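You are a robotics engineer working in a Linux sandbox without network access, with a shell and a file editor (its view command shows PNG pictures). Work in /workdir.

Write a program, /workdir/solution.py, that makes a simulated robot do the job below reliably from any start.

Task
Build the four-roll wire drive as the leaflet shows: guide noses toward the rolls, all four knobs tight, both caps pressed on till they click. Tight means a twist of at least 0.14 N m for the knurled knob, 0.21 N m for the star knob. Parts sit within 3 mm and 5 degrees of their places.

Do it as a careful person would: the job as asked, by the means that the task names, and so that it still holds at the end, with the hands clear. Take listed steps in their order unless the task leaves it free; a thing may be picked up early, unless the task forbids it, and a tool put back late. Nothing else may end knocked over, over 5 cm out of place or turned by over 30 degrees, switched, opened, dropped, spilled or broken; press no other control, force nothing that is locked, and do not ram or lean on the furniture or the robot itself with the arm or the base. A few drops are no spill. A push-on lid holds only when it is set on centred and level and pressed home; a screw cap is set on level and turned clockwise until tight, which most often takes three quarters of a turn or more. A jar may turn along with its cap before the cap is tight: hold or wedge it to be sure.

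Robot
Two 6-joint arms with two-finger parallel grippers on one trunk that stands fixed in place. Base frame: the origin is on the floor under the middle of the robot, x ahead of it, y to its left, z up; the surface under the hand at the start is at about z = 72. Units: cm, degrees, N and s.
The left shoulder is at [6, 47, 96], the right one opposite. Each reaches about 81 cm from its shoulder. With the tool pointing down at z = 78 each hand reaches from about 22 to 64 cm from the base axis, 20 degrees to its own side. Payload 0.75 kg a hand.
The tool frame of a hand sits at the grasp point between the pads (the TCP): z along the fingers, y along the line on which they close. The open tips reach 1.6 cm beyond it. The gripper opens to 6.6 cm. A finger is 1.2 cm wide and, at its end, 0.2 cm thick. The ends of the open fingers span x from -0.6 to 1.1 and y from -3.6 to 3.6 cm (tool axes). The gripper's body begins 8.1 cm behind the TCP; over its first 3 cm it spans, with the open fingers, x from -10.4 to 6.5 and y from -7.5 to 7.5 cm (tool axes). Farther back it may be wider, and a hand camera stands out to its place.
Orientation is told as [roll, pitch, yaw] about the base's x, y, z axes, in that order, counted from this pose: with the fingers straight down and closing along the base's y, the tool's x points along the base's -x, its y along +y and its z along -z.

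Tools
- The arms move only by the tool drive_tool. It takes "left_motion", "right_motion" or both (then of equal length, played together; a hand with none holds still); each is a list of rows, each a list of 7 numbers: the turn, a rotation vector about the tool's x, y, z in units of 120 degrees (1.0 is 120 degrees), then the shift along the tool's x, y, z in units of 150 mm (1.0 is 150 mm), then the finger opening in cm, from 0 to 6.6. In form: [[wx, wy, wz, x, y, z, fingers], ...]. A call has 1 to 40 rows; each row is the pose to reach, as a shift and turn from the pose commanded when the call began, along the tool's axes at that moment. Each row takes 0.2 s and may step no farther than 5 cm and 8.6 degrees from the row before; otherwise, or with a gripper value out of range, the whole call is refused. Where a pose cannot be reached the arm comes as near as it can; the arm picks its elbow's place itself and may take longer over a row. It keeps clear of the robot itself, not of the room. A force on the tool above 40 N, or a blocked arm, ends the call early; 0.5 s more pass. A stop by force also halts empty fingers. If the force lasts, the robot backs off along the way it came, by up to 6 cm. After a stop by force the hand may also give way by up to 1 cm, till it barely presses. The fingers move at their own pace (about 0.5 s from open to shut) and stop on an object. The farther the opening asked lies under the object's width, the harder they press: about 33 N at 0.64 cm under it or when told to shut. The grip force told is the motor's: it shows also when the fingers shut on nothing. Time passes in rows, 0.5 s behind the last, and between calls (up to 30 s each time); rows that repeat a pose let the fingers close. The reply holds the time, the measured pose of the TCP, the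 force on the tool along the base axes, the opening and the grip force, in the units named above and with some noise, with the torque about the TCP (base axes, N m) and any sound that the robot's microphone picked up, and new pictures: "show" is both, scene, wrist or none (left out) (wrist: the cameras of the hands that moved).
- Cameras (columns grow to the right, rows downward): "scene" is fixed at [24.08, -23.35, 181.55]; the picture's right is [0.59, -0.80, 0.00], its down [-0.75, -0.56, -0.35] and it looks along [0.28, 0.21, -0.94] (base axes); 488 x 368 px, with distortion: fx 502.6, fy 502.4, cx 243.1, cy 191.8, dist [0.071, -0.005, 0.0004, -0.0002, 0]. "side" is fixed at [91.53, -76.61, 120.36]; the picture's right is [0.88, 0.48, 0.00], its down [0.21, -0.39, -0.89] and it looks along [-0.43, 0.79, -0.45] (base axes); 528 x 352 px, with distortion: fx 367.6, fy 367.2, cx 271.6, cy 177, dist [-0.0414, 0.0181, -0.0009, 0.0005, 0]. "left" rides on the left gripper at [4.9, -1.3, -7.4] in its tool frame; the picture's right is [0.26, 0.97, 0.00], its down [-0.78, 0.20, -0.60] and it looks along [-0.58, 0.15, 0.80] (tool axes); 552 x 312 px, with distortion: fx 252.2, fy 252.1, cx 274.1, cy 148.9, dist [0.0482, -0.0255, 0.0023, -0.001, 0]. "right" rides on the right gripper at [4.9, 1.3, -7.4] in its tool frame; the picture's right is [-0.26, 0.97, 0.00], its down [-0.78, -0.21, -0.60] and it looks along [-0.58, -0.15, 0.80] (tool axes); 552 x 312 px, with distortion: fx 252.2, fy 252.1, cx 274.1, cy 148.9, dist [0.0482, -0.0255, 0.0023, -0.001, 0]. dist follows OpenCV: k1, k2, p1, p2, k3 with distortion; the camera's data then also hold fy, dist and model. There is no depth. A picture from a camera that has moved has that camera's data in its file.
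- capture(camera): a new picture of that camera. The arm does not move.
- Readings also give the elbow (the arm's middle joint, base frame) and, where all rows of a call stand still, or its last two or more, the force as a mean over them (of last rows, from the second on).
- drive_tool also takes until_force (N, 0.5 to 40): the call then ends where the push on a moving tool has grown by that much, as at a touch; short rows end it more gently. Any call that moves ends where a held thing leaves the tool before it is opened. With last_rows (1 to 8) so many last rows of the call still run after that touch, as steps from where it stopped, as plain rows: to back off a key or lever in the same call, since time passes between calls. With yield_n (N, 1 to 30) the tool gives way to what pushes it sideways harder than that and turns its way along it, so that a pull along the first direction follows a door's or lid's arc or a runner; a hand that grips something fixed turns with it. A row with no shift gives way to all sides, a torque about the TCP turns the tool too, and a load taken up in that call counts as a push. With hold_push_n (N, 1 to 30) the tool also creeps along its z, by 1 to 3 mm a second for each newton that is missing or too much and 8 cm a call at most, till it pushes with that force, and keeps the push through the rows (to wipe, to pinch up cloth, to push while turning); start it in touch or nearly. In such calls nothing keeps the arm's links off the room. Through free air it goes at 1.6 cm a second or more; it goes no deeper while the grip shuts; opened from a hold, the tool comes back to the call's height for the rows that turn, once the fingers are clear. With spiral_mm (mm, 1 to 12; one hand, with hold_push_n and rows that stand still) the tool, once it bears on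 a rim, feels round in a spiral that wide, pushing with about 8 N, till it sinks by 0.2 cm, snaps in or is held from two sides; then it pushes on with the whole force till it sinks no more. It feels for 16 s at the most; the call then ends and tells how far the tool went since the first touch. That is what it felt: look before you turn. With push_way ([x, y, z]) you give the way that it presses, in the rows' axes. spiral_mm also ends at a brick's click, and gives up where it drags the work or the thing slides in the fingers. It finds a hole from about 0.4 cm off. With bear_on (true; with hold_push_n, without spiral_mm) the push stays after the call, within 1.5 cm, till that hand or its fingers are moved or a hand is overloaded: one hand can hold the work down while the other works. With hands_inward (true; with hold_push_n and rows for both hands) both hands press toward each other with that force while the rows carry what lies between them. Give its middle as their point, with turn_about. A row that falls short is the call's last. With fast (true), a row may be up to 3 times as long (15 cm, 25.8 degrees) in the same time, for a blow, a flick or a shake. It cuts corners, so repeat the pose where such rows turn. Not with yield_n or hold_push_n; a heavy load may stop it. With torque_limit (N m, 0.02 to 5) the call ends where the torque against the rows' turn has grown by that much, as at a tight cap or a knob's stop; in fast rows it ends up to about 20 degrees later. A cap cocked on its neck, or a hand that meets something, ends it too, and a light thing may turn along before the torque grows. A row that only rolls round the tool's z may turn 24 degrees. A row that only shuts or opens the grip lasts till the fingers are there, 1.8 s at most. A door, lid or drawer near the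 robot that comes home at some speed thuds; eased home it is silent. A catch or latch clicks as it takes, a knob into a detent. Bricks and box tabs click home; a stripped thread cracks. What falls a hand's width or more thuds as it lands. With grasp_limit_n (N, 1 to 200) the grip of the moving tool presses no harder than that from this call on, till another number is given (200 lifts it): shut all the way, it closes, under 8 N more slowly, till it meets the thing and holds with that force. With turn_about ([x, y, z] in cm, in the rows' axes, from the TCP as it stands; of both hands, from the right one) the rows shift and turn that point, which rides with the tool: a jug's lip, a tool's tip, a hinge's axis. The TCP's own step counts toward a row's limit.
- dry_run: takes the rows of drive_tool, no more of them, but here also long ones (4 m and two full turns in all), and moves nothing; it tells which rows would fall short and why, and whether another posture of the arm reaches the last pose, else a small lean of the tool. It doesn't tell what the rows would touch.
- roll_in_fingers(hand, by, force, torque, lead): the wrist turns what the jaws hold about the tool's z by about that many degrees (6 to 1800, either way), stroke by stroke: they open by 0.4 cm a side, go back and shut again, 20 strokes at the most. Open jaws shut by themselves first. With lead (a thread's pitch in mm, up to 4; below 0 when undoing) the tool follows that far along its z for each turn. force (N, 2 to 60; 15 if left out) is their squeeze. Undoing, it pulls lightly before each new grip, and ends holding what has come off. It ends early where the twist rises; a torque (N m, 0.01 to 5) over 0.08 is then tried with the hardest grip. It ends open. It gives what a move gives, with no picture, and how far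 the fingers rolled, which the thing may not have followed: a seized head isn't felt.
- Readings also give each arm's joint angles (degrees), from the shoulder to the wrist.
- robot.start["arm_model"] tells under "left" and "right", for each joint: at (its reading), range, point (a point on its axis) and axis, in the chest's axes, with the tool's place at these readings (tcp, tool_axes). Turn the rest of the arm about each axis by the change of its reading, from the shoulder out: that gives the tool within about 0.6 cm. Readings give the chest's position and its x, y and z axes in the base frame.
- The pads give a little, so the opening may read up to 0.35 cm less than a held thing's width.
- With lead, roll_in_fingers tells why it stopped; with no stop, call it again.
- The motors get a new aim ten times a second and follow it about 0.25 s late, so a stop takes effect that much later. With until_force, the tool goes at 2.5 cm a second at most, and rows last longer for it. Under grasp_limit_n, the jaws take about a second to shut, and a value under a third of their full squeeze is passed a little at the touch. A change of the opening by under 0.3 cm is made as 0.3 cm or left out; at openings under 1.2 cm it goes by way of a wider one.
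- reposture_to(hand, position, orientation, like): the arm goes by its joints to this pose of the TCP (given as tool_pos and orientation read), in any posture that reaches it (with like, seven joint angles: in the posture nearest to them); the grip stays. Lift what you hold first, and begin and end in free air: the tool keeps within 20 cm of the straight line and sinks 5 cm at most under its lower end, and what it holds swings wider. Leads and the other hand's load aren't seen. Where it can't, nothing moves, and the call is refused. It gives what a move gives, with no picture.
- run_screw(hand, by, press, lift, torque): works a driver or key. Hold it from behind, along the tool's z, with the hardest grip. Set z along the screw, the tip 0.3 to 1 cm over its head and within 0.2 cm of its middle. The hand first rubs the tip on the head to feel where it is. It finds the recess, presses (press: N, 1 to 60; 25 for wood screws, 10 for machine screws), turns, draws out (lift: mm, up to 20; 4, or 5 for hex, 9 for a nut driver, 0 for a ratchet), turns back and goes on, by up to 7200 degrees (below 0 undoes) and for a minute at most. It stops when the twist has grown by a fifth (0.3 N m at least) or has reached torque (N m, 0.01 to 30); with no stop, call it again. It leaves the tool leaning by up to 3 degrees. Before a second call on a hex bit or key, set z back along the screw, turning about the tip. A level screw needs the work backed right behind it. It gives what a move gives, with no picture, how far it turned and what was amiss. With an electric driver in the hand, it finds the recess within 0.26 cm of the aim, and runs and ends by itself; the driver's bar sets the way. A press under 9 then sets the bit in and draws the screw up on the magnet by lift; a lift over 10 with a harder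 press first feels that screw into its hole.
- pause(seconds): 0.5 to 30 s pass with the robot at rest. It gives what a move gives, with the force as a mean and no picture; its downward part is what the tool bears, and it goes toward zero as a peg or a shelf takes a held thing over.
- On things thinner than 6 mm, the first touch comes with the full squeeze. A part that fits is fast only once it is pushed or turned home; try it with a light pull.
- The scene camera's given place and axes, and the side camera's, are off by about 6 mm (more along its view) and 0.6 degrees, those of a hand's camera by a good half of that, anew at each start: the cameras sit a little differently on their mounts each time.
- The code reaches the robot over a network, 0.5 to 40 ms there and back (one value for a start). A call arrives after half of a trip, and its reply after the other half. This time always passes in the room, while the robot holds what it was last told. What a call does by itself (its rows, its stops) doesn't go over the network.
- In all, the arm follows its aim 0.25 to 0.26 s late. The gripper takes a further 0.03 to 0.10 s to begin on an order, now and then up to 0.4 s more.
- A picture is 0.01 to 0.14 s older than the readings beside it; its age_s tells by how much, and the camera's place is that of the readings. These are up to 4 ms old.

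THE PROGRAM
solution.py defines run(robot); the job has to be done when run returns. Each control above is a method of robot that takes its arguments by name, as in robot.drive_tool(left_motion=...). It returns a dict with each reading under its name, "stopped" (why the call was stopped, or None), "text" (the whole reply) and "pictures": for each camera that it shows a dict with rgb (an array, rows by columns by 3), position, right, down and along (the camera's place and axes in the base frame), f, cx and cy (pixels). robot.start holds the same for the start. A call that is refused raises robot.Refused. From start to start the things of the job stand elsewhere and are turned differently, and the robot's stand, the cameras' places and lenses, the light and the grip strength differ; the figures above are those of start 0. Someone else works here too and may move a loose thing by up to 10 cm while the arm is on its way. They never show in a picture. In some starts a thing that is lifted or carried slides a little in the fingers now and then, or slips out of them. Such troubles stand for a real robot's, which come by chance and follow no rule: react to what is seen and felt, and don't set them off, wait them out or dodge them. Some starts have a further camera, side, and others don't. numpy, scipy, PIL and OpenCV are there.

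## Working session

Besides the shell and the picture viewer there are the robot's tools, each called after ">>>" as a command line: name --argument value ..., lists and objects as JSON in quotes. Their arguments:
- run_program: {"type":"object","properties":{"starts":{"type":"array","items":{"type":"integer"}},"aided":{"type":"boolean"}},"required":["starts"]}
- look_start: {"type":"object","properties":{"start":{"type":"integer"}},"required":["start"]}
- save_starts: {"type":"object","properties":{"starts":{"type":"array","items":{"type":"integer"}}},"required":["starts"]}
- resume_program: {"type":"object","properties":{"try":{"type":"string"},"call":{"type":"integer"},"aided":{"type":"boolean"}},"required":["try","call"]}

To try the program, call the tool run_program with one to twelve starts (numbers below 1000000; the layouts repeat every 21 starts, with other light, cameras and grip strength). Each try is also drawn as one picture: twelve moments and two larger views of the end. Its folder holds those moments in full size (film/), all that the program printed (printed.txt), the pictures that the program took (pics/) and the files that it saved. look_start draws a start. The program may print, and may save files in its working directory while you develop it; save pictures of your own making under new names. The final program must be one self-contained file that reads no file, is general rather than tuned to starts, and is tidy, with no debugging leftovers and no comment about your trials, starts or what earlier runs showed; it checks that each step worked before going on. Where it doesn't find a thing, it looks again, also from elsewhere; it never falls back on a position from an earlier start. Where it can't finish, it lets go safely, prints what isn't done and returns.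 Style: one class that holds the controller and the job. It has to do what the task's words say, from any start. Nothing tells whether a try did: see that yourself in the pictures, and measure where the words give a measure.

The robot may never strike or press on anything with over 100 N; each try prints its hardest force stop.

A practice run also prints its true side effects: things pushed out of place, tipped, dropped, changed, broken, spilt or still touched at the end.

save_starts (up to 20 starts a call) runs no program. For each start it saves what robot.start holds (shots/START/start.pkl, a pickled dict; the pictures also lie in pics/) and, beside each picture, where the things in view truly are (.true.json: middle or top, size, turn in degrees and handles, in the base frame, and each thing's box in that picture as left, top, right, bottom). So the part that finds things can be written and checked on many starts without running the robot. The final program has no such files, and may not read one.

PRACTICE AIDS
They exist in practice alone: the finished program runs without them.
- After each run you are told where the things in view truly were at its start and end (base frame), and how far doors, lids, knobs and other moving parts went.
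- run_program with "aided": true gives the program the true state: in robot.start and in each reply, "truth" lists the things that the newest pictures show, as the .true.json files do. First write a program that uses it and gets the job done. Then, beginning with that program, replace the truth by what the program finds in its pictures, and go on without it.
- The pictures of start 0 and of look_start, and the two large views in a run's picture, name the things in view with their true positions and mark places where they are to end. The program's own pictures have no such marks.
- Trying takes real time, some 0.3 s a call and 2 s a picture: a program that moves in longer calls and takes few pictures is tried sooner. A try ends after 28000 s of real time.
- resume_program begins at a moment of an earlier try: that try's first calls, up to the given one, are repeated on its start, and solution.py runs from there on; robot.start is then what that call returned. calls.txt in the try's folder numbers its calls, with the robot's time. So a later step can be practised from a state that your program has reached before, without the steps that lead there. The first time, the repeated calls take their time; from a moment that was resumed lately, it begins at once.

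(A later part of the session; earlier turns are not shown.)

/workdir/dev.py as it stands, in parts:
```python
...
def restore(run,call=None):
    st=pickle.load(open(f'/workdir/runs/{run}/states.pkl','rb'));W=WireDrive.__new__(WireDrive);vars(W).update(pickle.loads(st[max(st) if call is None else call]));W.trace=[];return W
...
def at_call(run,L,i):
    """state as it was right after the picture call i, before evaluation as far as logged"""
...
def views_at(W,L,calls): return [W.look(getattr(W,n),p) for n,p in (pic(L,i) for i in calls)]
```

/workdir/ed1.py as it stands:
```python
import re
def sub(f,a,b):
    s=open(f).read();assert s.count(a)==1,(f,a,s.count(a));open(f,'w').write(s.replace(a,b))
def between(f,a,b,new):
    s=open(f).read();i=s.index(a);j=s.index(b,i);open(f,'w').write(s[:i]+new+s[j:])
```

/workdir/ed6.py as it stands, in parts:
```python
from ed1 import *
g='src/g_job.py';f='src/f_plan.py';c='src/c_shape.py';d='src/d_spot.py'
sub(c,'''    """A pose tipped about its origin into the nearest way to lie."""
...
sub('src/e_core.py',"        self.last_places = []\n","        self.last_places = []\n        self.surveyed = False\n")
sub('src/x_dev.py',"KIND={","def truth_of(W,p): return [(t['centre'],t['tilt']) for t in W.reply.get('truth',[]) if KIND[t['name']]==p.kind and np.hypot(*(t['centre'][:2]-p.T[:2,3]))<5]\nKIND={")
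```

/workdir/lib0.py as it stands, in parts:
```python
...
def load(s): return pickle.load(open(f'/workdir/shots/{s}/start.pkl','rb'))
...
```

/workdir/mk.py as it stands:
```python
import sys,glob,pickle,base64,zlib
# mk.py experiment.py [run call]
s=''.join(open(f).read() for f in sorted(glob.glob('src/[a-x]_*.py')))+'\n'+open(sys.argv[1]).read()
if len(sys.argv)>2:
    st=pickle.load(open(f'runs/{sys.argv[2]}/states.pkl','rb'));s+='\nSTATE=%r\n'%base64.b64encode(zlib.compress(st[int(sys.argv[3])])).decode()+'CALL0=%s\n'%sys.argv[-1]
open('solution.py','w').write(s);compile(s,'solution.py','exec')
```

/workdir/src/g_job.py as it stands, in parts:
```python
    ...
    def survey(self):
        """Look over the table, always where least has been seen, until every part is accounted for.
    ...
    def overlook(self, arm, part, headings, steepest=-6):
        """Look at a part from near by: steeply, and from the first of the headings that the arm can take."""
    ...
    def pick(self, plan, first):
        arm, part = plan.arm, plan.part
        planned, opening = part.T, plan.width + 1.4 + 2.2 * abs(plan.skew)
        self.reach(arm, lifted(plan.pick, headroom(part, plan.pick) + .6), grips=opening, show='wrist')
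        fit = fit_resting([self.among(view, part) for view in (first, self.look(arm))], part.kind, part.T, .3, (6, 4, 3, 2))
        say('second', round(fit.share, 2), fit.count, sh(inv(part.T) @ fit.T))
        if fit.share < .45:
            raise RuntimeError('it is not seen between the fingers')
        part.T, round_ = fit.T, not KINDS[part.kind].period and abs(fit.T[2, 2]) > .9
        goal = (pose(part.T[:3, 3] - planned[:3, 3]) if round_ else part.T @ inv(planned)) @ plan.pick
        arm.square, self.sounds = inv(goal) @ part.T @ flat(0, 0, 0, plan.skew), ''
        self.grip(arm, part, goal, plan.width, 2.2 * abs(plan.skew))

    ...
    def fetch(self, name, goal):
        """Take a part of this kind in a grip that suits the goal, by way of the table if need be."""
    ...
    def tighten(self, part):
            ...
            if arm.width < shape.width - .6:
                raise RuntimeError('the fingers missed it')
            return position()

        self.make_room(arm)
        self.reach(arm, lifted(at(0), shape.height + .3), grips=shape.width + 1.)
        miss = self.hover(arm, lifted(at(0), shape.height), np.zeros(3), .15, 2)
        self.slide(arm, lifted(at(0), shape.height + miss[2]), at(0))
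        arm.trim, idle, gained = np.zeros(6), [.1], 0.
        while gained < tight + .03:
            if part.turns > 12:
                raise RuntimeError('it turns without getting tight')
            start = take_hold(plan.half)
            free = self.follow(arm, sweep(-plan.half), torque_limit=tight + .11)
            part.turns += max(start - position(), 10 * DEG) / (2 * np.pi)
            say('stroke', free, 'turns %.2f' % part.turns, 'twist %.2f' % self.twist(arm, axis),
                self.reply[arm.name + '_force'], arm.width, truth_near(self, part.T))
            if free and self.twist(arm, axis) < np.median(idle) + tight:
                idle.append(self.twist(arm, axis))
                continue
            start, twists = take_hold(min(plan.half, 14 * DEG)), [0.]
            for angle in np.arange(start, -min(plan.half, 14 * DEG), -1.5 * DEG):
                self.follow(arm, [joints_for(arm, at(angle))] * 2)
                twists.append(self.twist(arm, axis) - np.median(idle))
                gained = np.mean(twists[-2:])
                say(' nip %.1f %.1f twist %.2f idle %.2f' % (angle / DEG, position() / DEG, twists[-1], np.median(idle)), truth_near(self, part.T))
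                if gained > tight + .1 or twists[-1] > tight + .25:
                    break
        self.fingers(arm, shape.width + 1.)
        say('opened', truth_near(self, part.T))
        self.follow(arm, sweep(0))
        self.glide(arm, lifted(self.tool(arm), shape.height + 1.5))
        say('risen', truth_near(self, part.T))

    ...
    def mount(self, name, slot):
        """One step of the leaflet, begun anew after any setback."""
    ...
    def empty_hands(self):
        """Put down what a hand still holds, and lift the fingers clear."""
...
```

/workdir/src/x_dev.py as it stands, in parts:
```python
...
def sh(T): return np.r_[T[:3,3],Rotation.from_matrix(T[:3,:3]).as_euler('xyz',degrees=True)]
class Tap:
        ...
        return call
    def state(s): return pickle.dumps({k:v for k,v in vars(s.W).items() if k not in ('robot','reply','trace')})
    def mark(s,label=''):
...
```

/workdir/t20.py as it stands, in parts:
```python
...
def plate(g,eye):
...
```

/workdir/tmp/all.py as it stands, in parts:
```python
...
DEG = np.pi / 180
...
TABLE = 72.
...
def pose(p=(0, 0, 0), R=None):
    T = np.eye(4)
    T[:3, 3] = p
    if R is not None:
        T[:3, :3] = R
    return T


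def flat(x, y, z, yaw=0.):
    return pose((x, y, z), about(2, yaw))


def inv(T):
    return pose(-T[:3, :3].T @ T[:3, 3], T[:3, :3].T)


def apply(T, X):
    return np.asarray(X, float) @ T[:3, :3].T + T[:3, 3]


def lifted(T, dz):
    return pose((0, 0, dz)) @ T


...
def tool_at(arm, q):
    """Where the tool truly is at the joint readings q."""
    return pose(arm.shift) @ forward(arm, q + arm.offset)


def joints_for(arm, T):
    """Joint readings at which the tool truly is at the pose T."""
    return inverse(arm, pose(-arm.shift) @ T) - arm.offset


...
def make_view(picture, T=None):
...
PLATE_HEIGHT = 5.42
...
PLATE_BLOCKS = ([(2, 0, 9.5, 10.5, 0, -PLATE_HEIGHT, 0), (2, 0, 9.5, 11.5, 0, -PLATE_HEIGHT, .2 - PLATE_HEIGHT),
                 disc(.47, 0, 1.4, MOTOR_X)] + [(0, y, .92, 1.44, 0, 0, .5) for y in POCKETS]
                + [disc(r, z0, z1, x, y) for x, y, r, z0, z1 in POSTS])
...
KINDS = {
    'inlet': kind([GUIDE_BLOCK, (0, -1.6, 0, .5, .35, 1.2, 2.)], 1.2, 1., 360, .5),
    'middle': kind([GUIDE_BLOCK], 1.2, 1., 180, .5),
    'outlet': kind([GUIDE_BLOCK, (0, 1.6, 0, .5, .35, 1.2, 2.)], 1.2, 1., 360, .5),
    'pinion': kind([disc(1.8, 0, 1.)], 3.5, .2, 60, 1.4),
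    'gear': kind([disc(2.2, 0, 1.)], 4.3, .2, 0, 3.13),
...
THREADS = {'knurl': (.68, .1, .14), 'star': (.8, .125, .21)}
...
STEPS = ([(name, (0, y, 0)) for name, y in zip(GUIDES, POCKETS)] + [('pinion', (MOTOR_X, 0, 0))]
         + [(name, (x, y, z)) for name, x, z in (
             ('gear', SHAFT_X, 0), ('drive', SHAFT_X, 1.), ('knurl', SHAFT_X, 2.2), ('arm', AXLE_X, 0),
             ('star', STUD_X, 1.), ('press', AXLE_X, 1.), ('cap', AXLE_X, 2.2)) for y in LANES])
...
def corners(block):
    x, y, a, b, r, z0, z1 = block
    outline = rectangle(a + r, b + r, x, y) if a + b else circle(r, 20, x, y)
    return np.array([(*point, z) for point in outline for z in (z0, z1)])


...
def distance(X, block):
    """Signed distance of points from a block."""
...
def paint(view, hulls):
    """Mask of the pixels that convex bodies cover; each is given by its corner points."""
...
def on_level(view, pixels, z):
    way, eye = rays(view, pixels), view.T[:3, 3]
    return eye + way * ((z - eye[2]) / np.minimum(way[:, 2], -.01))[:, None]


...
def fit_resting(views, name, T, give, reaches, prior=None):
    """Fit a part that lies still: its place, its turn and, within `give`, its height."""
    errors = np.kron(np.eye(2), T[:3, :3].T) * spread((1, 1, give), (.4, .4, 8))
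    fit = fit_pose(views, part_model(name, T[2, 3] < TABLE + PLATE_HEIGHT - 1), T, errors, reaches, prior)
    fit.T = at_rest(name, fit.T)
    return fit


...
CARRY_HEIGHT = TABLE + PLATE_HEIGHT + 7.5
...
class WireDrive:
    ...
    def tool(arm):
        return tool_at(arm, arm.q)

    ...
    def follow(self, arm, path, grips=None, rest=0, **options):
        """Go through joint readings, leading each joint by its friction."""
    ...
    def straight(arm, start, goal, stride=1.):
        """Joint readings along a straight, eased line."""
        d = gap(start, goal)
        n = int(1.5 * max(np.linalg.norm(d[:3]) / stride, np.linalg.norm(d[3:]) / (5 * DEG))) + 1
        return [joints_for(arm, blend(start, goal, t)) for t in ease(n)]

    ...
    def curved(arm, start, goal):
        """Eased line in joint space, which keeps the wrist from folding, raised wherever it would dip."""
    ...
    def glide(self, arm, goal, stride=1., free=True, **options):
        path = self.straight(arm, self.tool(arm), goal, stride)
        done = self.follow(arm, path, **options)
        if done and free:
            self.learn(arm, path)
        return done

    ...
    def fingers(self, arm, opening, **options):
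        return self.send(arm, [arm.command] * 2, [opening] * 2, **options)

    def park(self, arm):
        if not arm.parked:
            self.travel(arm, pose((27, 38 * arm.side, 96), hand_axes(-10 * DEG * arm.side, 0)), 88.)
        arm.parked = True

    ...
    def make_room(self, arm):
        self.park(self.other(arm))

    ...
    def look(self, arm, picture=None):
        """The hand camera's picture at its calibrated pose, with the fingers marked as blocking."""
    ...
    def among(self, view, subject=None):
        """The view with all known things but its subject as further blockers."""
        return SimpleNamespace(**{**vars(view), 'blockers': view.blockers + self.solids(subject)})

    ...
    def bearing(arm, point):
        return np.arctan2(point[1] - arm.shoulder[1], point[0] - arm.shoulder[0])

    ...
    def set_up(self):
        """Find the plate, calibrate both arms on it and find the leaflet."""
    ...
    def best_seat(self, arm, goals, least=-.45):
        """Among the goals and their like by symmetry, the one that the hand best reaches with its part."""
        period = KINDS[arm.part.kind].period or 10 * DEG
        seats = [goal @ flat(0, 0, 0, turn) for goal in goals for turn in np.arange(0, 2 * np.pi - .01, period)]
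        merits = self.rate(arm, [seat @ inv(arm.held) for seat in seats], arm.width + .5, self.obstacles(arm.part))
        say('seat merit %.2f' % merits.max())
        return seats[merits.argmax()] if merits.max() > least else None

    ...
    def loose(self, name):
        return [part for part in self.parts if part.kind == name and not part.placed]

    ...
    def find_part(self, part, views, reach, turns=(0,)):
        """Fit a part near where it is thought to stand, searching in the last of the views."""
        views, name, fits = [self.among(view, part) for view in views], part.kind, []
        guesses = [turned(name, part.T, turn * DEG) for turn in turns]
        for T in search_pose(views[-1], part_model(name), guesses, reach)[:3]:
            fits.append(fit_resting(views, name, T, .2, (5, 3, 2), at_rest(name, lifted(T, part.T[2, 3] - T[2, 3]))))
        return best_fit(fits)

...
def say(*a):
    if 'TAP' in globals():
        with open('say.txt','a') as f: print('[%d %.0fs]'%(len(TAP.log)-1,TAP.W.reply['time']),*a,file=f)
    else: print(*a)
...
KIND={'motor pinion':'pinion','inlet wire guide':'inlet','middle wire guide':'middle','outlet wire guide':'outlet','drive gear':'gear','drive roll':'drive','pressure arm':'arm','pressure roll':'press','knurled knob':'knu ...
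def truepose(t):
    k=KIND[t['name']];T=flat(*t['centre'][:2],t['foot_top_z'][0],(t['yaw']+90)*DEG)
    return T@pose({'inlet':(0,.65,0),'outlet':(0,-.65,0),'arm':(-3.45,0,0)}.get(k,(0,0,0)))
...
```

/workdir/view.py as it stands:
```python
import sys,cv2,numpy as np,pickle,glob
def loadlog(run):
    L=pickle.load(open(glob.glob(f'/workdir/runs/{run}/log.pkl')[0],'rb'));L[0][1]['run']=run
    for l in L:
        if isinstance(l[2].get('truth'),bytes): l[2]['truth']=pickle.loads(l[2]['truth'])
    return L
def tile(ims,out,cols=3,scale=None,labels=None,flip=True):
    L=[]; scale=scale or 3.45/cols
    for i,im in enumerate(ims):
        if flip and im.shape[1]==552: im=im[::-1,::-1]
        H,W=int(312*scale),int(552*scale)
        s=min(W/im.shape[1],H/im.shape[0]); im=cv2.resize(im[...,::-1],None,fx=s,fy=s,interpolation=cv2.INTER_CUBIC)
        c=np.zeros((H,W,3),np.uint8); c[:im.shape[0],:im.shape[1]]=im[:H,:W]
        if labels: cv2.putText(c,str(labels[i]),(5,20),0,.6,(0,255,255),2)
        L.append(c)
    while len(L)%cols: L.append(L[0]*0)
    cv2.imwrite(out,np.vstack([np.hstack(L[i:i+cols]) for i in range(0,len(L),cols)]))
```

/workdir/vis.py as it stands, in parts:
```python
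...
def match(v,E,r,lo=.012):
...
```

```bash
cd /workdir && awk '/ strokes /{n++} n==3' runs/027_start20/say.txt | grep -E "stroke|nip|opened|risen" | tail -62 | cut -c1-130 | sed "s/\[('star kn', //; s/('pressur'.*//"; awk '/ strokes /{n++} n==1' runs/027_start5/say.txt | grep -E "stroke|nip|opened|risen" | tail -9 | cut -c1-150
```

```text
[648 1934s]  nip 1.0 1.2 twist 0.08 idle 0.09 [62.8, -0.9, 79.5], -100.0, 0)]
[649 1935s]  nip -0.5 -0.0 twist 0.09 idle 0.09 [62.8, -0.9, 79.5], -100.0, 0)]
[650 1936s]  nip -2.0 -1.7 twist 0.09 idle 0.09 [62.8, -0.9, 79.5], -100.0, 0)]
[651 1937s]  nip -3.5 -3.0 twist 0.09 idle 0.09 [62.8, -0.9, 79.5], -100.0, 0)]
[652 1938s]  nip -5.0 -4.4 twist -0.01 idle 0.09 [62.8, -0.9, 79.5], -100.0, 0)]
[653 1938s]  nip -6.5 -6.1 twist 0.16 idle 0.09 [62.8, -0.9, 79.5], -101.0, 0)]
[654 1939s]  nip -8.0 -7.2 twist 0.09 idle 0.09 [62.8, -0.9, 79.5], -101.0, 0)]
[655 1940s]  nip -9.5 -8.8 twist 0.10 idle 0.09 [62.8, -0.9, 79.5], -101.0, 0)]
[656 1941s]  nip -11.0 -10.4 twist 0.24 idle 0.09 [62.8, -0.9, 79.5], -101.0, 0)]
[657 1942s]  nip -12.5 -12.0 twist 0.24 idle 0.09 [62.8, -0.9, 79.5], -101.0, 0)]
[659 1950s] stroke True turns 5.99 twist 0.45 [-3.4, -3.9, 1.0] 3.1 [62.8, -0.9, 79.5], -102.0, 0)]
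[661 1954s]  nip 14.6 14.7 twist -0.16 idle 0.09 [62.8, -0.9, 79.5], -102.0, 0)]
[662 1955s]  nip 13.1 13.7 twist 0.28 idle 0.09 [62.8, -0.9, 79.5], -102.0, 0)]
[663 1956s]  nip 11.6 12.2 twist 0.16 idle 0.09 [62.8, -0.9, 79.5], -102.0, 0)]
[664 1957s]  nip 10.1 10.7 twist 0.19 idle 0.09 [62.8, -0.9, 79.5], -102.0, 0)]
[665 1958s]  nip 8.6 9.2 twist 0.06 idle 0.09 [62.8, -0.9, 79.5], -102.0, 0)]
[666 1959s]  nip 7.1 7.8 twist 0.17 idle 0.09 [62.8, -0.9, 79.5], -102.0, 0)]
[667 1960s]  nip 5.6 6.2 twist 0.20 idle 0.09 [62.8, -0.9, 79.5], -102.0, 0)]
[668 1960s]  nip 4.1 4.5 twist 0.17 idle 0.09 [62.8, -0.9, 79.5], -102.0, 0)]
[669 1962s]  nip 2.6 3.1 twist 0.09 idle 0.09 [62.8, -0.9, 79.5], -102.0, 0)]
[670 1962s]  nip 1.1 1.6 twist 0.08 idle 0.09 [62.8, -0.9, 79.5], -103.0, 0)]
[671 1963s]  nip -0.4 0.1 twist 0.08 idle 0.09 [62.8, -0.9, 79.5], -103.0, 0)]
[672 1964s]  nip -1.9 -1.2 twist 0.04 idle 0.09 [62.8, -0.9, 79.5], -103.0, 0)]
[673 1965s]  nip -3.4 -3.2 twist 0.02 idle 0.09 [62.8, -0.9, 79.5], -103.0, 0)]
[674 1966s]  nip -4.9 -4.4 twist -0.02 idle 0.09 [62.8, -0.9, 79.5], -103.0, 0)]
[675 1967s]  nip -6.4 -5.7 twist 0.04 idle 0.09 [62.8, -0.9, 79.5], -103.0, 0)]
[676 1968s]  nip -7.9 -7.3 twist 0.14 idle 0.09 [62.8, -0.9, 79.5], -103.0, 0)]
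[677 1969s]  nip -9.4 -8.8 twist 0.23 idle 0.09 [62.8, -0.9, 79.5], -103.0, 0)]
[678 1970s]  nip -10.9 -9.9 twist 0.26 idle 0.09 [62.8, -0.9, 79.5], -103.0, 0)]
[679 1971s]  nip -12.4 -11.8 twist 0.29 idle 0.09 [62.8, -0.9, 79.5], -103.0, 0)]
[680 1972s]  nip -13.9 -13.3 twist 0.18 idle 0.09 [62.8, -0.9, 79.5], -103.0, 0)]
[682 1979s] stroke False turns 6.07 twist -0.24 [1.1, 0.9, 2.4] 3.07 [62.8, -0.9, 79.5], -103.0, 0)]
[684 1983s]  nip 14.6 14.6 twist -0.03 idle 0.09 [62.8, -0.9, 79.5], -103.0, 0)]
[685 1984s]  nip 13.1 13.9 twist 0.29 idle 0.09 [62.8, -0.9, 79.5], -104.0, 0)]
[686 1985s]  nip 11.6 12.7 twist 0.20 idle 0.09 [62.8, -0.9, 79.5], -104.0, 0)]
[687 1986s]  nip 10.1 11.1 twist 0.19 idle 0.09 [62.8, -0.9, 79.5], -104.0, 0)]
[688 1987s]  nip 8.6 9.4 twist 0.18 idle 0.09 [62.8, -0.9, 79.5], -104.0, 0)]
[689 1988s]  nip 7.1 8.5 twist 0.27 idle 0.09 [62.8, -0.9, 79.5], -104.0, 0)]
[690 1989s]  nip 5.6 6.2 twist 0.33 idle 0.09 [62.8, -0.9, 79.5], -104.0, 0)]
[691 1990s]  nip 4.1 5.2 twist 0.20 idle 0.09 [62.8, -0.9, 79.5], -104.0, 0)]
[692 1991s]  nip 2.6 3.7 twist 0.26 idle 0.09 [62.8, -0.9, 79.5], -105.0, 0)]
[693 1992s]  nip 1.1 2.0 twist 0.21 idle 0.09 [62.8, -0.9, 79.5], -105.0, 0)]
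[694 1992s]  nip -0.4 0.7 twist 0.38 idle 0.09 [62.8, -0.9, 79.5], -105.0, 0)]
[695 1993s]  nip -1.9 -1.5 twist -0.17 idle 0.09 [62.8, -0.9, 79.5], -105.0, 0)]
[696 1994s]  nip -3.4 -3.0 twist -0.13 idle 0.09 [62.8, -0.9, 79.5], -105.0, 0)]
[697 1995s]  nip -4.9 -4.2 twist -0.05 idle 0.09 [62.8, -0.9, 79.5], -105.0, 0)]
[698 1996s]  nip -6.4 -5.9 twist -0.04 idle 0.09 [62.8, -0.9, 79.5], -105.0, 0)]
[699 1997s]  nip -7.9 -7.2 twist 0.06 idle 0.09 [62.8, -0.9, 79.5], -105.0, 0)]
[700 1998s]  nip -9.4 -8.8 twist 0.07 idle 0.09 [62.8, -0.9, 79.5], -105.0, 0)]
[701 1999s]  nip -10.9 -10.2 twist 0.15 idle 0.09 [62.8, -0.9, 79.5], -105.0, 0)]
[702 2000s]  nip -12.4 -11.6 twist 0.22 idle 0.09 [62.8, -0.9, 79.5], -105.0, 0)]
[703 2001s]  nip -13.9 -12.9 twist 0.18 idle 0.09 [62.8, -0.9, 79.5], -105.0, 0)]
[705 2009s] stroke True turns 6.16 twist 0.42 [-5.9, -6.5, 3.1] 3.07 [62.8, -0.9, 79.5], -106.0, 0)]
[707 2014s]  nip 14.4 14.7 twist -0.16 idle 0.09 [62.8, -0.9, 79.5], -106.0, 0)]
[708 2014s]  nip 12.9 13.6 twist 0.34 idle 0.09 [62.8, -0.9, 79.5], -106.0, 0)]
[709 2015s]  nip 11.4 12.6 twist 0.26 idle 0.09 [62.8, -0.9, 79.5], -106.0, 0)]
[710 2016s]  nip 9.9 10.9 twist 0.28 idle 0.09 [62.8, -0.9, 79.5], -106.0, 0)]
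[711 2017s]  nip 8.4 9.2 twist 0.32 idle 0.09 [62.8, -0.9, 79.5], -106.0, 0)]
[712 2018s]  nip 6.9 7.9 twist 0.29 idle 0.09 [62.8, -0.9, 79.5], -107.0, 0)]
[713 2019s]  nip 5.4 6.4 twist 0.35 idle 0.09 [62.8, -0.9, 79.5], -107.0, 0)]
[714 2020s] opened [62.8, -0.9, 79.5], -107.0, 0)]
[716 2023s] risen [62.8, -0.9, 79.5], -107.0, 0)]
[309 950s] stroke True turns 5.11 twist 0.10 [-2.7, -4.8, 0.1] 2.44 [('knurled', [52.0, -0.9, 80.5], 170.0, 0)]
[311 963s] stroke True turns 5.41 twist 0.10 [-5.9, -7.7, -0.5] 2.39 [('knurled', [52.0, -0.9, 80.5], 63.0, 0)]
[313 976s] stroke True turns 5.71 twist 0.11 [-5.3, -7.6, 0.4] 2.42 [('knurled', [52.0, -0.9, 80.5], -46.0, 0)]
[315 991s] stroke False turns 5.91 twist -0.28 [-0.8, -0.9, 4.3] 2.39 [('knurled', [52.0, -0.9, 80.5], -107.0, 0)]
[317 996s]  nip 14.6 14.9 twist -0.37 idle 0.08 [('knurled', [52.0, -0.9, 80.5], -107.0, 0)]
[318 997s]  nip 13.1 13.8 twist 0.32 idle 0.08 [('knurled', [52.0, -0.9, 80.5], -107.0, 0)]
[319 998s]  nip 11.6 12.6 twist 0.34 idle 0.08 [('knurled', [52.0, -0.9, 80.5], -107.0, 0)]
[320 999s] opened [('knurled', [52.0, -0.9, 80.5], -107.0, 0)]
[322 1002s] risen [('knurled', [52.0, -0.9, 80.5], -107.0, 0)]
```

```bash
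cd /workdir && cat > t86.py <<'E'
import sys,glob,os,re
from dev import *
n=0
for d in sorted(glob.glob('runs/02[1-9]_*')+glob.glob('runs/0[3-9][0-9]_*')):
    run=os.path.basename(d)
    if not os.path.exists(d+'/say.txt') or 'left the tool' not in open(d+'/say.txt').read(): continue
    L=loadlog(run);W=restore(run)
    for i,(nm,k,o,s) in enumerate(L):
        if 'left the tool' in str(o.get('stopped')):
            side='left' if 'left hand' in o['stopped'] else 'right';h=s['held'][side=='right']
            if not h: continue
            j=i
            while L[j][3]['held'][side=='right']: j-=1
            p=np.array(o[side+'_tool_pos']);p0=np.array(L[j][2][side+'_tool_pos']);row=int(re.search(r'row (\d+)',o['stopped'])[1])
            later=[e[2]['truth'] for e in L[i+1:i+8] if e[2].get('truth')]
            where=[(t['centre'],t['tilt']) for t in later[-1] if KIND[t['name']]==h[0] and np.hypot(*(t['centre'][:2]-p[:2]))<14] if later else ''
            print(run,i,h[0],s['note'][:8],'calls',i-j,'row %d/%d'%(row,len(k[side+'_motion'])),'t %.1f'%(o['time']-L[j][2]['time']),'from',p0.round(),'at',p.round(),'plate dist %.1f'%distance(apply(inv(W.plate),(*p[:2],76)),PLATE_BLOCKS[0]),where)
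E
python t86.py; python vw.py 027_start1 206 207 428 429 -z && cp tmp/a.png tmp/b.png && python vw.py 027_start17 55 56 -z && cp tmp/a.png tmp/c.png && python vw.py 027_start6 783:784 -z && python - <<'E'
import cv2,numpy as np
a,b,c=[cv2.imread(f'/workdir/tmp/{x}.png') for x in 'abc'];cv2.imwrite('/workdir/tmp/a.png',np.vstack([b,np.hstack([c[:,:960],a[:,:960]])]))
E
```

```text
021_start11 1134 press over pre calls 1 row 6/40 t 2.3 from [ 41.00 -28.00  74.00] at [ 41.00 -28.00  81.00] plate dist 14.2 [([41.1, -27.1, 72.6], 0), ([53.7, -25.9, 72.6], 0)]
021_start2 126 pinion over pin calls 1 row 8/24 t 1.9 from [36.00  6.00 74.00] at [36.00  6.00 83.00] plate dist 11.0 [([27.0, 10.6, 72.5], 0)]
021_start4 885 cap over cap calls 1 row 9/23 t 2.1 from [ 58.00 -31.00  74.00] at [ 58.00 -31.00  84.00] plate dist 15.7 []
021_start4 931 cap over cap calls 1 row 8/19 t 1.9 from [39.00 -4.00 74.00] at [39.00 -4.00 85.00] plate dist 7.4 []
022_start14 258 arm insert a calls 31 row 3/7 t 103.7 from [ 61.00 -18.00  75.00] at [56.00 -2.00 85.00] plate dist -1.4 [([59.5, -0.9, 79.0], 0)]
022_start15 231 arm pick arm calls 1 row 7/26 t 2.0 from [37.00 -5.00 74.00] at [37.00 -5.00 84.00] plate dist 9.9 [([37.8, -7.8, 73.5], 0)]
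022_start18 297 pinion pick pin calls 1 row 9/21 t 2.2 from [35.00  3.00 74.00] at [34.00  3.00 85.00] plate dist 11.8 [([34.8, 2.3, 72.5], 0)]
025_start8 135 pinion pick pin calls 1 row 6/6 t 1.7 from [37.00 12.00 74.00] at [37.00 11.00 81.00] plate dist 10.8 [([36.9, 11.0, 72.5], 0)]
026_start13 617 cap relay ca calls 1 row 19/22 t 4.4 from [40.00 -4.00 74.00] at [40.00 -4.00 79.00] plate dist 6.1 []
027_start1 98 outlet over out calls 1 row 9/36 t 2.2 from [37.00 -8.00 74.00] at [37.00 -8.00 85.00] plate dist 10.3 [([37.9, -5.1, 72.6], 90)]
027_start1 143 outlet over out calls 1 row 15/24 t 4.0 from [31.00 -5.00 75.00] at [44.00 -7.00 85.00] plate dist 2.7 [([43.3, -13.2, 73.3], 0)]
027_start15 361 arm relay ar calls 1 row 6/23 t 1.6 from [ 46.00 -11.00  75.00] at [ 46.00 -11.00  82.00] plate dist 5.8 [([48.5, -9.7, 73.5], 0)]
027_start15 416 arm over arm calls 1 row 10/22 t 2.9 from [ 46.00 -11.00  75.00] at [ 46.00 -11.00  85.00] plate dist 6.1 [([44.7, -11.6, 73.5], 0)]
027_start15 794 press relay pr calls 1 row 20/23 t 4.5 from [ 39.00 -18.00  74.00] at [37.00 -8.00 79.00] plate dist 10.7 [([36.8, -7.4, 72.6], 0)]
027_start4 206 gear relay ge calls 2 row 1/3 t 6.3 from [50.00 14.00 74.00] at [37.00  0.00 75.00] plate dist 10.0 [([36.8, -0.3, 72.5], 0)]
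027_start6 451 arm over arm calls 1 row 6/21 t 1.6 from [ 49.00 -23.00  75.00] at [ 49.00 -23.00  81.00] plate dist 8.4 [([52.8, -23.8, 73.5], 0)]
```

View /workdir/tmp/a.png

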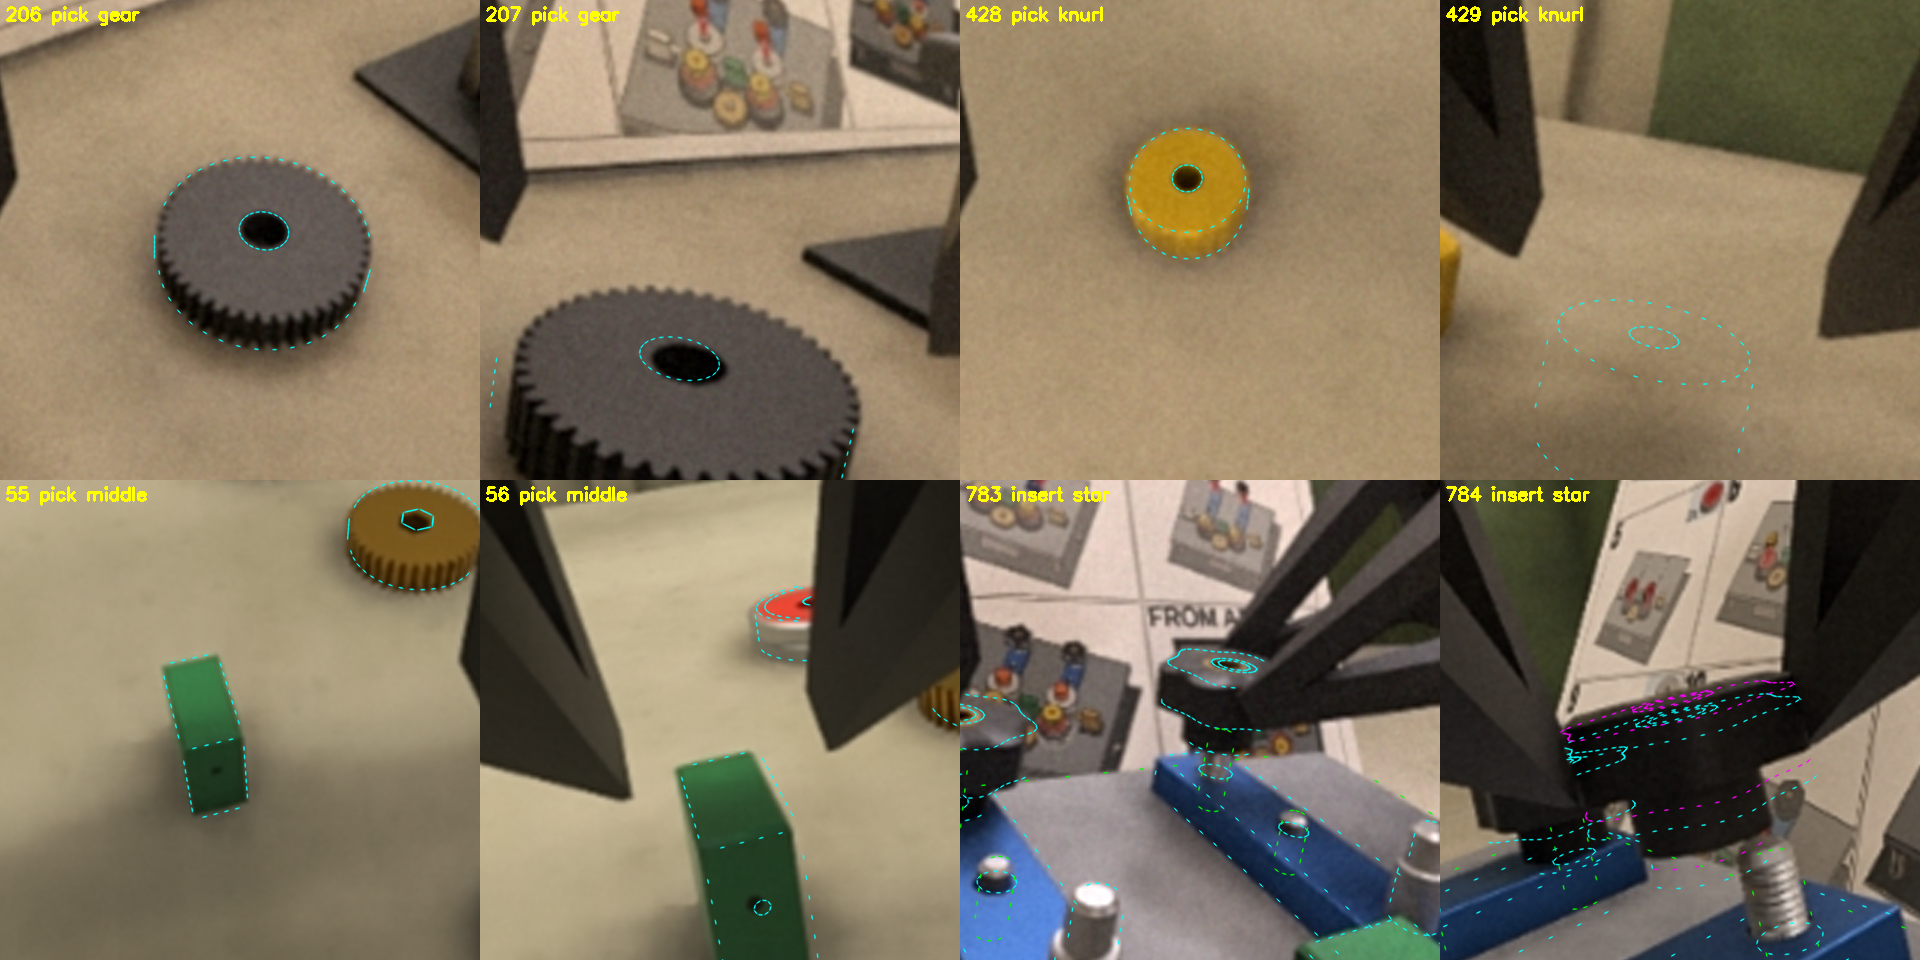

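```bash
cd /workdir && cat > t87.py <<'E'
import dev,sys,glob,os,re
from dev import *
dev.say=lambda *a:None
for d in sorted(glob.glob('runs/022_*')+glob.glob('runs/027_*')):
    run=os.path.basename(d);lines=open(d+'/say.txt').read().split('\n');L=None
    for n,l in enumerate(lines):
        m=re.match(r'\[(\d+) .*?\] second (\S+)',l)
        if not m or float(m[2])>.62: continue
        i=int(m[1]);i0=[int(x[1:].split()[0]) for x in lines[:n] if '] first ' in x][-1];L=L or loadlog(run)
        name=L[i][3]['note'].split()[1];W=at_call(run,L,i);st=pickle.load(open(f'runs/{run}/states.pkl','rb'))
        v2=views_at(W,L,[i])[0];W1=at_call(run,L,i0);v1=views_at(W1,L,[i0])[0]
        part=min(W.loose(name),key=lambda p:np.linalg.norm(p.T[:3,3]-v2.tool[:3,3]))
        tr=min((truepose(t) for t in L[i][2]['truth'] if KIND[t['name']]==name),key=lambda T:np.linalg.norm(T[:3,3]-part.T[:3,3]),default=np.eye(4))
        views=[W.among(v,part) for v in (v1,v2)]
        a=fit_resting(views,name,part.T,.3,(6,4,3,2));b=W.find_part(part,[v1,v2],16);c=W.find_part(part,[v2],16);e=fit_resting(views,name,c.T,.3,(6,4,3,2))
        print(run,i,name,m[2],' | '.join('%.2f %s'%(f.share,(f.T-part.T)[:3,3]) for f in (a,b,c,e)),'true',(tr-part.T)[:3,3])
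E
python t87.py
```

```text
022_start6 282 pinion 0.36 0.36 [-0.04 -0.06 -0.16] | 0.53 [-0.15 -0.11 -0.38] | 0.97 [-0.21 -0.19 -0.31] | 0.57 [-0.14 -0.11 -0.38] true [-1.39 -0.25 -0.25]
027_start1 207 gear 0.42 0.42 [ 0.06 -0.07 -0.10] | 0.44 [ 0.04 -0.07 -0.10] | 0.97 [ 0.09 -0.28 -0.20] | 0.44 [ 0.04 -0.06 -0.09] true [-0.56  0.42 -0.21]
027_start1 211 gear 0.5 0.50 [ 0.10 -0.11 -0.16] | 0.47 [ 0.09 -0.10 -0.15] | 0.97 [ 0.09 -0.31 -0.24] | 0.56 [ 0.10 -0.11 -0.17] true [-0.56  0.36 -0.31]
027_start1 429 knurl 0.42 0.42 [ 0.01 -0.03  0.05] | 0.38 [-0.24 -0.19 -0.45] | 0.64 [-0.26 -0.33 -0.37] | 0.44 [-0.26 -0.21 -0.44] true [-5.31  2.64  0.07]
027_start17 56 middle 0.33 0.33 [-0.07  0.05  0.01] | 0.33 [-0.07  0.05  0.00] | 0.90 [-0.07  0.17 -0.05] | 0.33 [-0.07  0.05  0.00] true [ 0.09 -0.54  0.01]
027_start20 79 outlet 0.61 0.61 [0.07 0.01 0.02] | 0.57 [ 0.00 -0.01  0.06] | 0.89 [ 0.03 -0.07  0.00] | 0.65 [ 0.09 -0.01 -0.01] true [-0.63  0.24  0.14]
027_start4 423 arm 0.05 0.05 [-0.01 -0.01  0.04] | 0.16 [0.36 0.15 0.49] | 0.27 [-0.07 -0.58  0.85] | 0.18 [-0.13 -0.42  0.91] true [5.02 4.81 0.02]
027_start5 78 outlet 0.54 0.54 [-0.12  0.03  0.39] | 0.47 [0.02 0.00 0.29] | 0.96 [ 0.06 -0.01  0.23] | 0.49 [-0.01  0.01  0.31] true [ 0.31 -0.24  0.18]
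027_start6 769 star 0.61 0.61 [-0.28 -0.05  0.23] | 0.69 [-0.30 -0.03  0.26] | 0.94 [0.09 0.12 0.18] | 0.69 [-0.30 -0.02  0.26] true [-12.78  31.90   6.33]
```

```bash
cd /workdir && python - <<'E'
from ed1 import *
sub('src/x_dev.py',"('robot','reply','trace')","('robot','reply','trace','reference') and not callable(v)")
sub('src/g_job.py',"""        fit = fit_resting([self.among(view, part) for view in (first, self.look(arm))], part.kind, part.T, .3, (6, 4, 3, 2))
        say('second', round(fit.share, 2), fit.count, sh(inv(part.T) @ fit.T))
        if fit.share < .45:
            raise RuntimeError('it is not seen between the fingers')
""","""        second = self.look(arm)
        fit = fit_resting([self.among(view, part) for view in (first, second)], part.kind, part.T, .3, (6, 4, 3, 2))
        say('second', round(fit.share, 2), fit.count, sh(inv(part.T) @ fit.T))
        if fit.share < .65:  # where the two views disagree, the nearer one counts
            alone = self.find_part(part, [second], 16)
            say('alone', round(alone.share, 2), alone.count, sh(inv(part.T) @ alone.T))
            fit = alone if alone.share > .82 else fit
        if fit.share < .5:
            raise RuntimeError('it is not seen between the fingers')
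""")
sub('src/g_job.py',"""        arm.trim, idle, gained = np.zeros(6), [.1], 0.
        while gained < tight + .03:""","""        arm.trim, idle, gained, margin = np.zeros(6), [.1], 0., .12
        while gained < tight + margin:""")
sub('src/g_job.py',"""                gained = np.mean(twists[-2:])
""","""                gained = max(gained, np.mean(twists[-2:]))
""")
sub('src/g_job.py',"""                if gained > tight + .1 or twists[-1] > tight + .25:
                    break
""","""                if gained > tight + .1 or twists[-1] > tight + .25:
                    break
            margin = max(margin - .02, .04)
""")
E
cat > exp33.py <<'E'
def scene(W):
    for arm in W.arms: W.park(arm)
    o=W.robot.capture(camera='scene');W.truth=o['truth'];return make_view(o['pictures']['scene'])
def experiment(R,W):
    W.set_up()
    rng=np.random.default_rng(int(abs(R.start['right_tool_pos'][0]*100+R.start['left_tool_pos'][1]*1000)))
    k=int(rng.choice([0,0,2,3,4,6,8,9,10,12,14,15,16]));say('STAGE',k)
    def tighten(part): part.T=lifted(part.T,THREADS[part.kind][0]-.05)
    W.tighten=tighten
    for name,slot in STEPS[:k]:
        if not W.mount(name,slot): return
    n=0
    for j,(name,slot) in enumerate((STEPS[k:]+STEPS[:k])):
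        if n>=7 or not W.loose(name) and W.surveyed: continue
        for again in range(3):
          try:
            goal=W.plate@pose(slot);W.stage='ref';before=scene(W);i0=len(R.log)-1
            arm=W.fetch(name,goal);part=arm.part;seat=W.best_seat(arm,[goal],-9);W.make_room(arm);W.stage='drop '+name
            low=j==0 and rng.random()<.3
            end=lifted(seat@inv(arm.held),KINDS[name].entry+1.);top=[lifted(T,max(0,CARRY_HEIGHT-T[2,3])) for T in (W.tool(arm),end)]
            path=W.straight(arm,W.tool(arm),top[0],2.);path+=W.curved(arm,path[-1],joints_for(arm,top[1]))
            if low: path+=W.straight(arm,top[1],end,2.)
            over=[i for i,q in enumerate(path) if distance(apply(inv(W.plate),(*tool_at(arm,q)[:2,3],76)),PLATE_BLOCKS[0])<-.5]
            r=len(path)-1 if low else int(rng.choice(over[:max(1,len(over)-1)]));path+=path[-1:]*4
            arm.part=None;W.parts=[p for p in W.parts if p is not part];W.follow(arm,path,[0]*r+[arm.width+1]*(len(path)-r))
            if W.reply['stopped']: W.fingers(arm,arm.width+1)
            W.glide(arm,lifted(W.tool(arm),4),2.);W.fingers(arm,6.6)
            after=scene(W);i1=len(R.log)-1
            a,b=(np.log(cv2.GaussianBlur(v.rgb,(0,0),1)+8) for v in (before,after));d=b-a;d-=np.median(d,(0,1))
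            g=cv2.GaussianBlur(np.linalg.norm(d,axis=2),(0,0),3)*paint(after,[apply(W.plate,corners((2,0,9,10,0,0,1)))])
            y,x=np.unravel_index(g.argmax(),g.shape);c=on_level(after,(x,y),TABLE+PLATE_HEIGHT+1)[0]+W.plate[:3,3]-W.plate_guess[:3,3]
            ts=[t for t in W.truth if KIND[t['name']]==name and t['centre'][2]>77 and np.hypot(*(t['centre'][:2]-c[:2]))<5]
            say('FALL',name,i0,i1,low,'change %.2f'%g.max(),c,[(t['centre'],t['tilt']) for t in ts])
            if g.max()<.12:
                W.last_places.append(W.plate[:2,3]);W.missing=lambda:Counter([name]*(not any(p.fallen for p in W.parts)));W.survey();del W.missing
                continue
            n+=1;fake=SimpleNamespace(T=flat(*c[:2],c[2]-1));W.stage='close '+name
            for arm,turns in ((W.left,(-30,40)),(W.right,(-40,30))):
                for turn in turns:
                    W.overlook(arm,fake,W.bearing(arm,c)+np.array([1,.7,.4])*turn*DEG);say('CLOSE',name)
            W.missing=lambda:Counter();W.last_places=[];del W.missing
            break
          except (RuntimeError,LookupError,ValueError) as e:
            say('SETBACK',name,e);W.empty_hands();W.last_places=[]
            if not W.loose(name): break
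E
python mk.py exp33.py; python lint.py
```

```text
undefined TAP in say
unused ['__init__', 'truepose', 'run']
```

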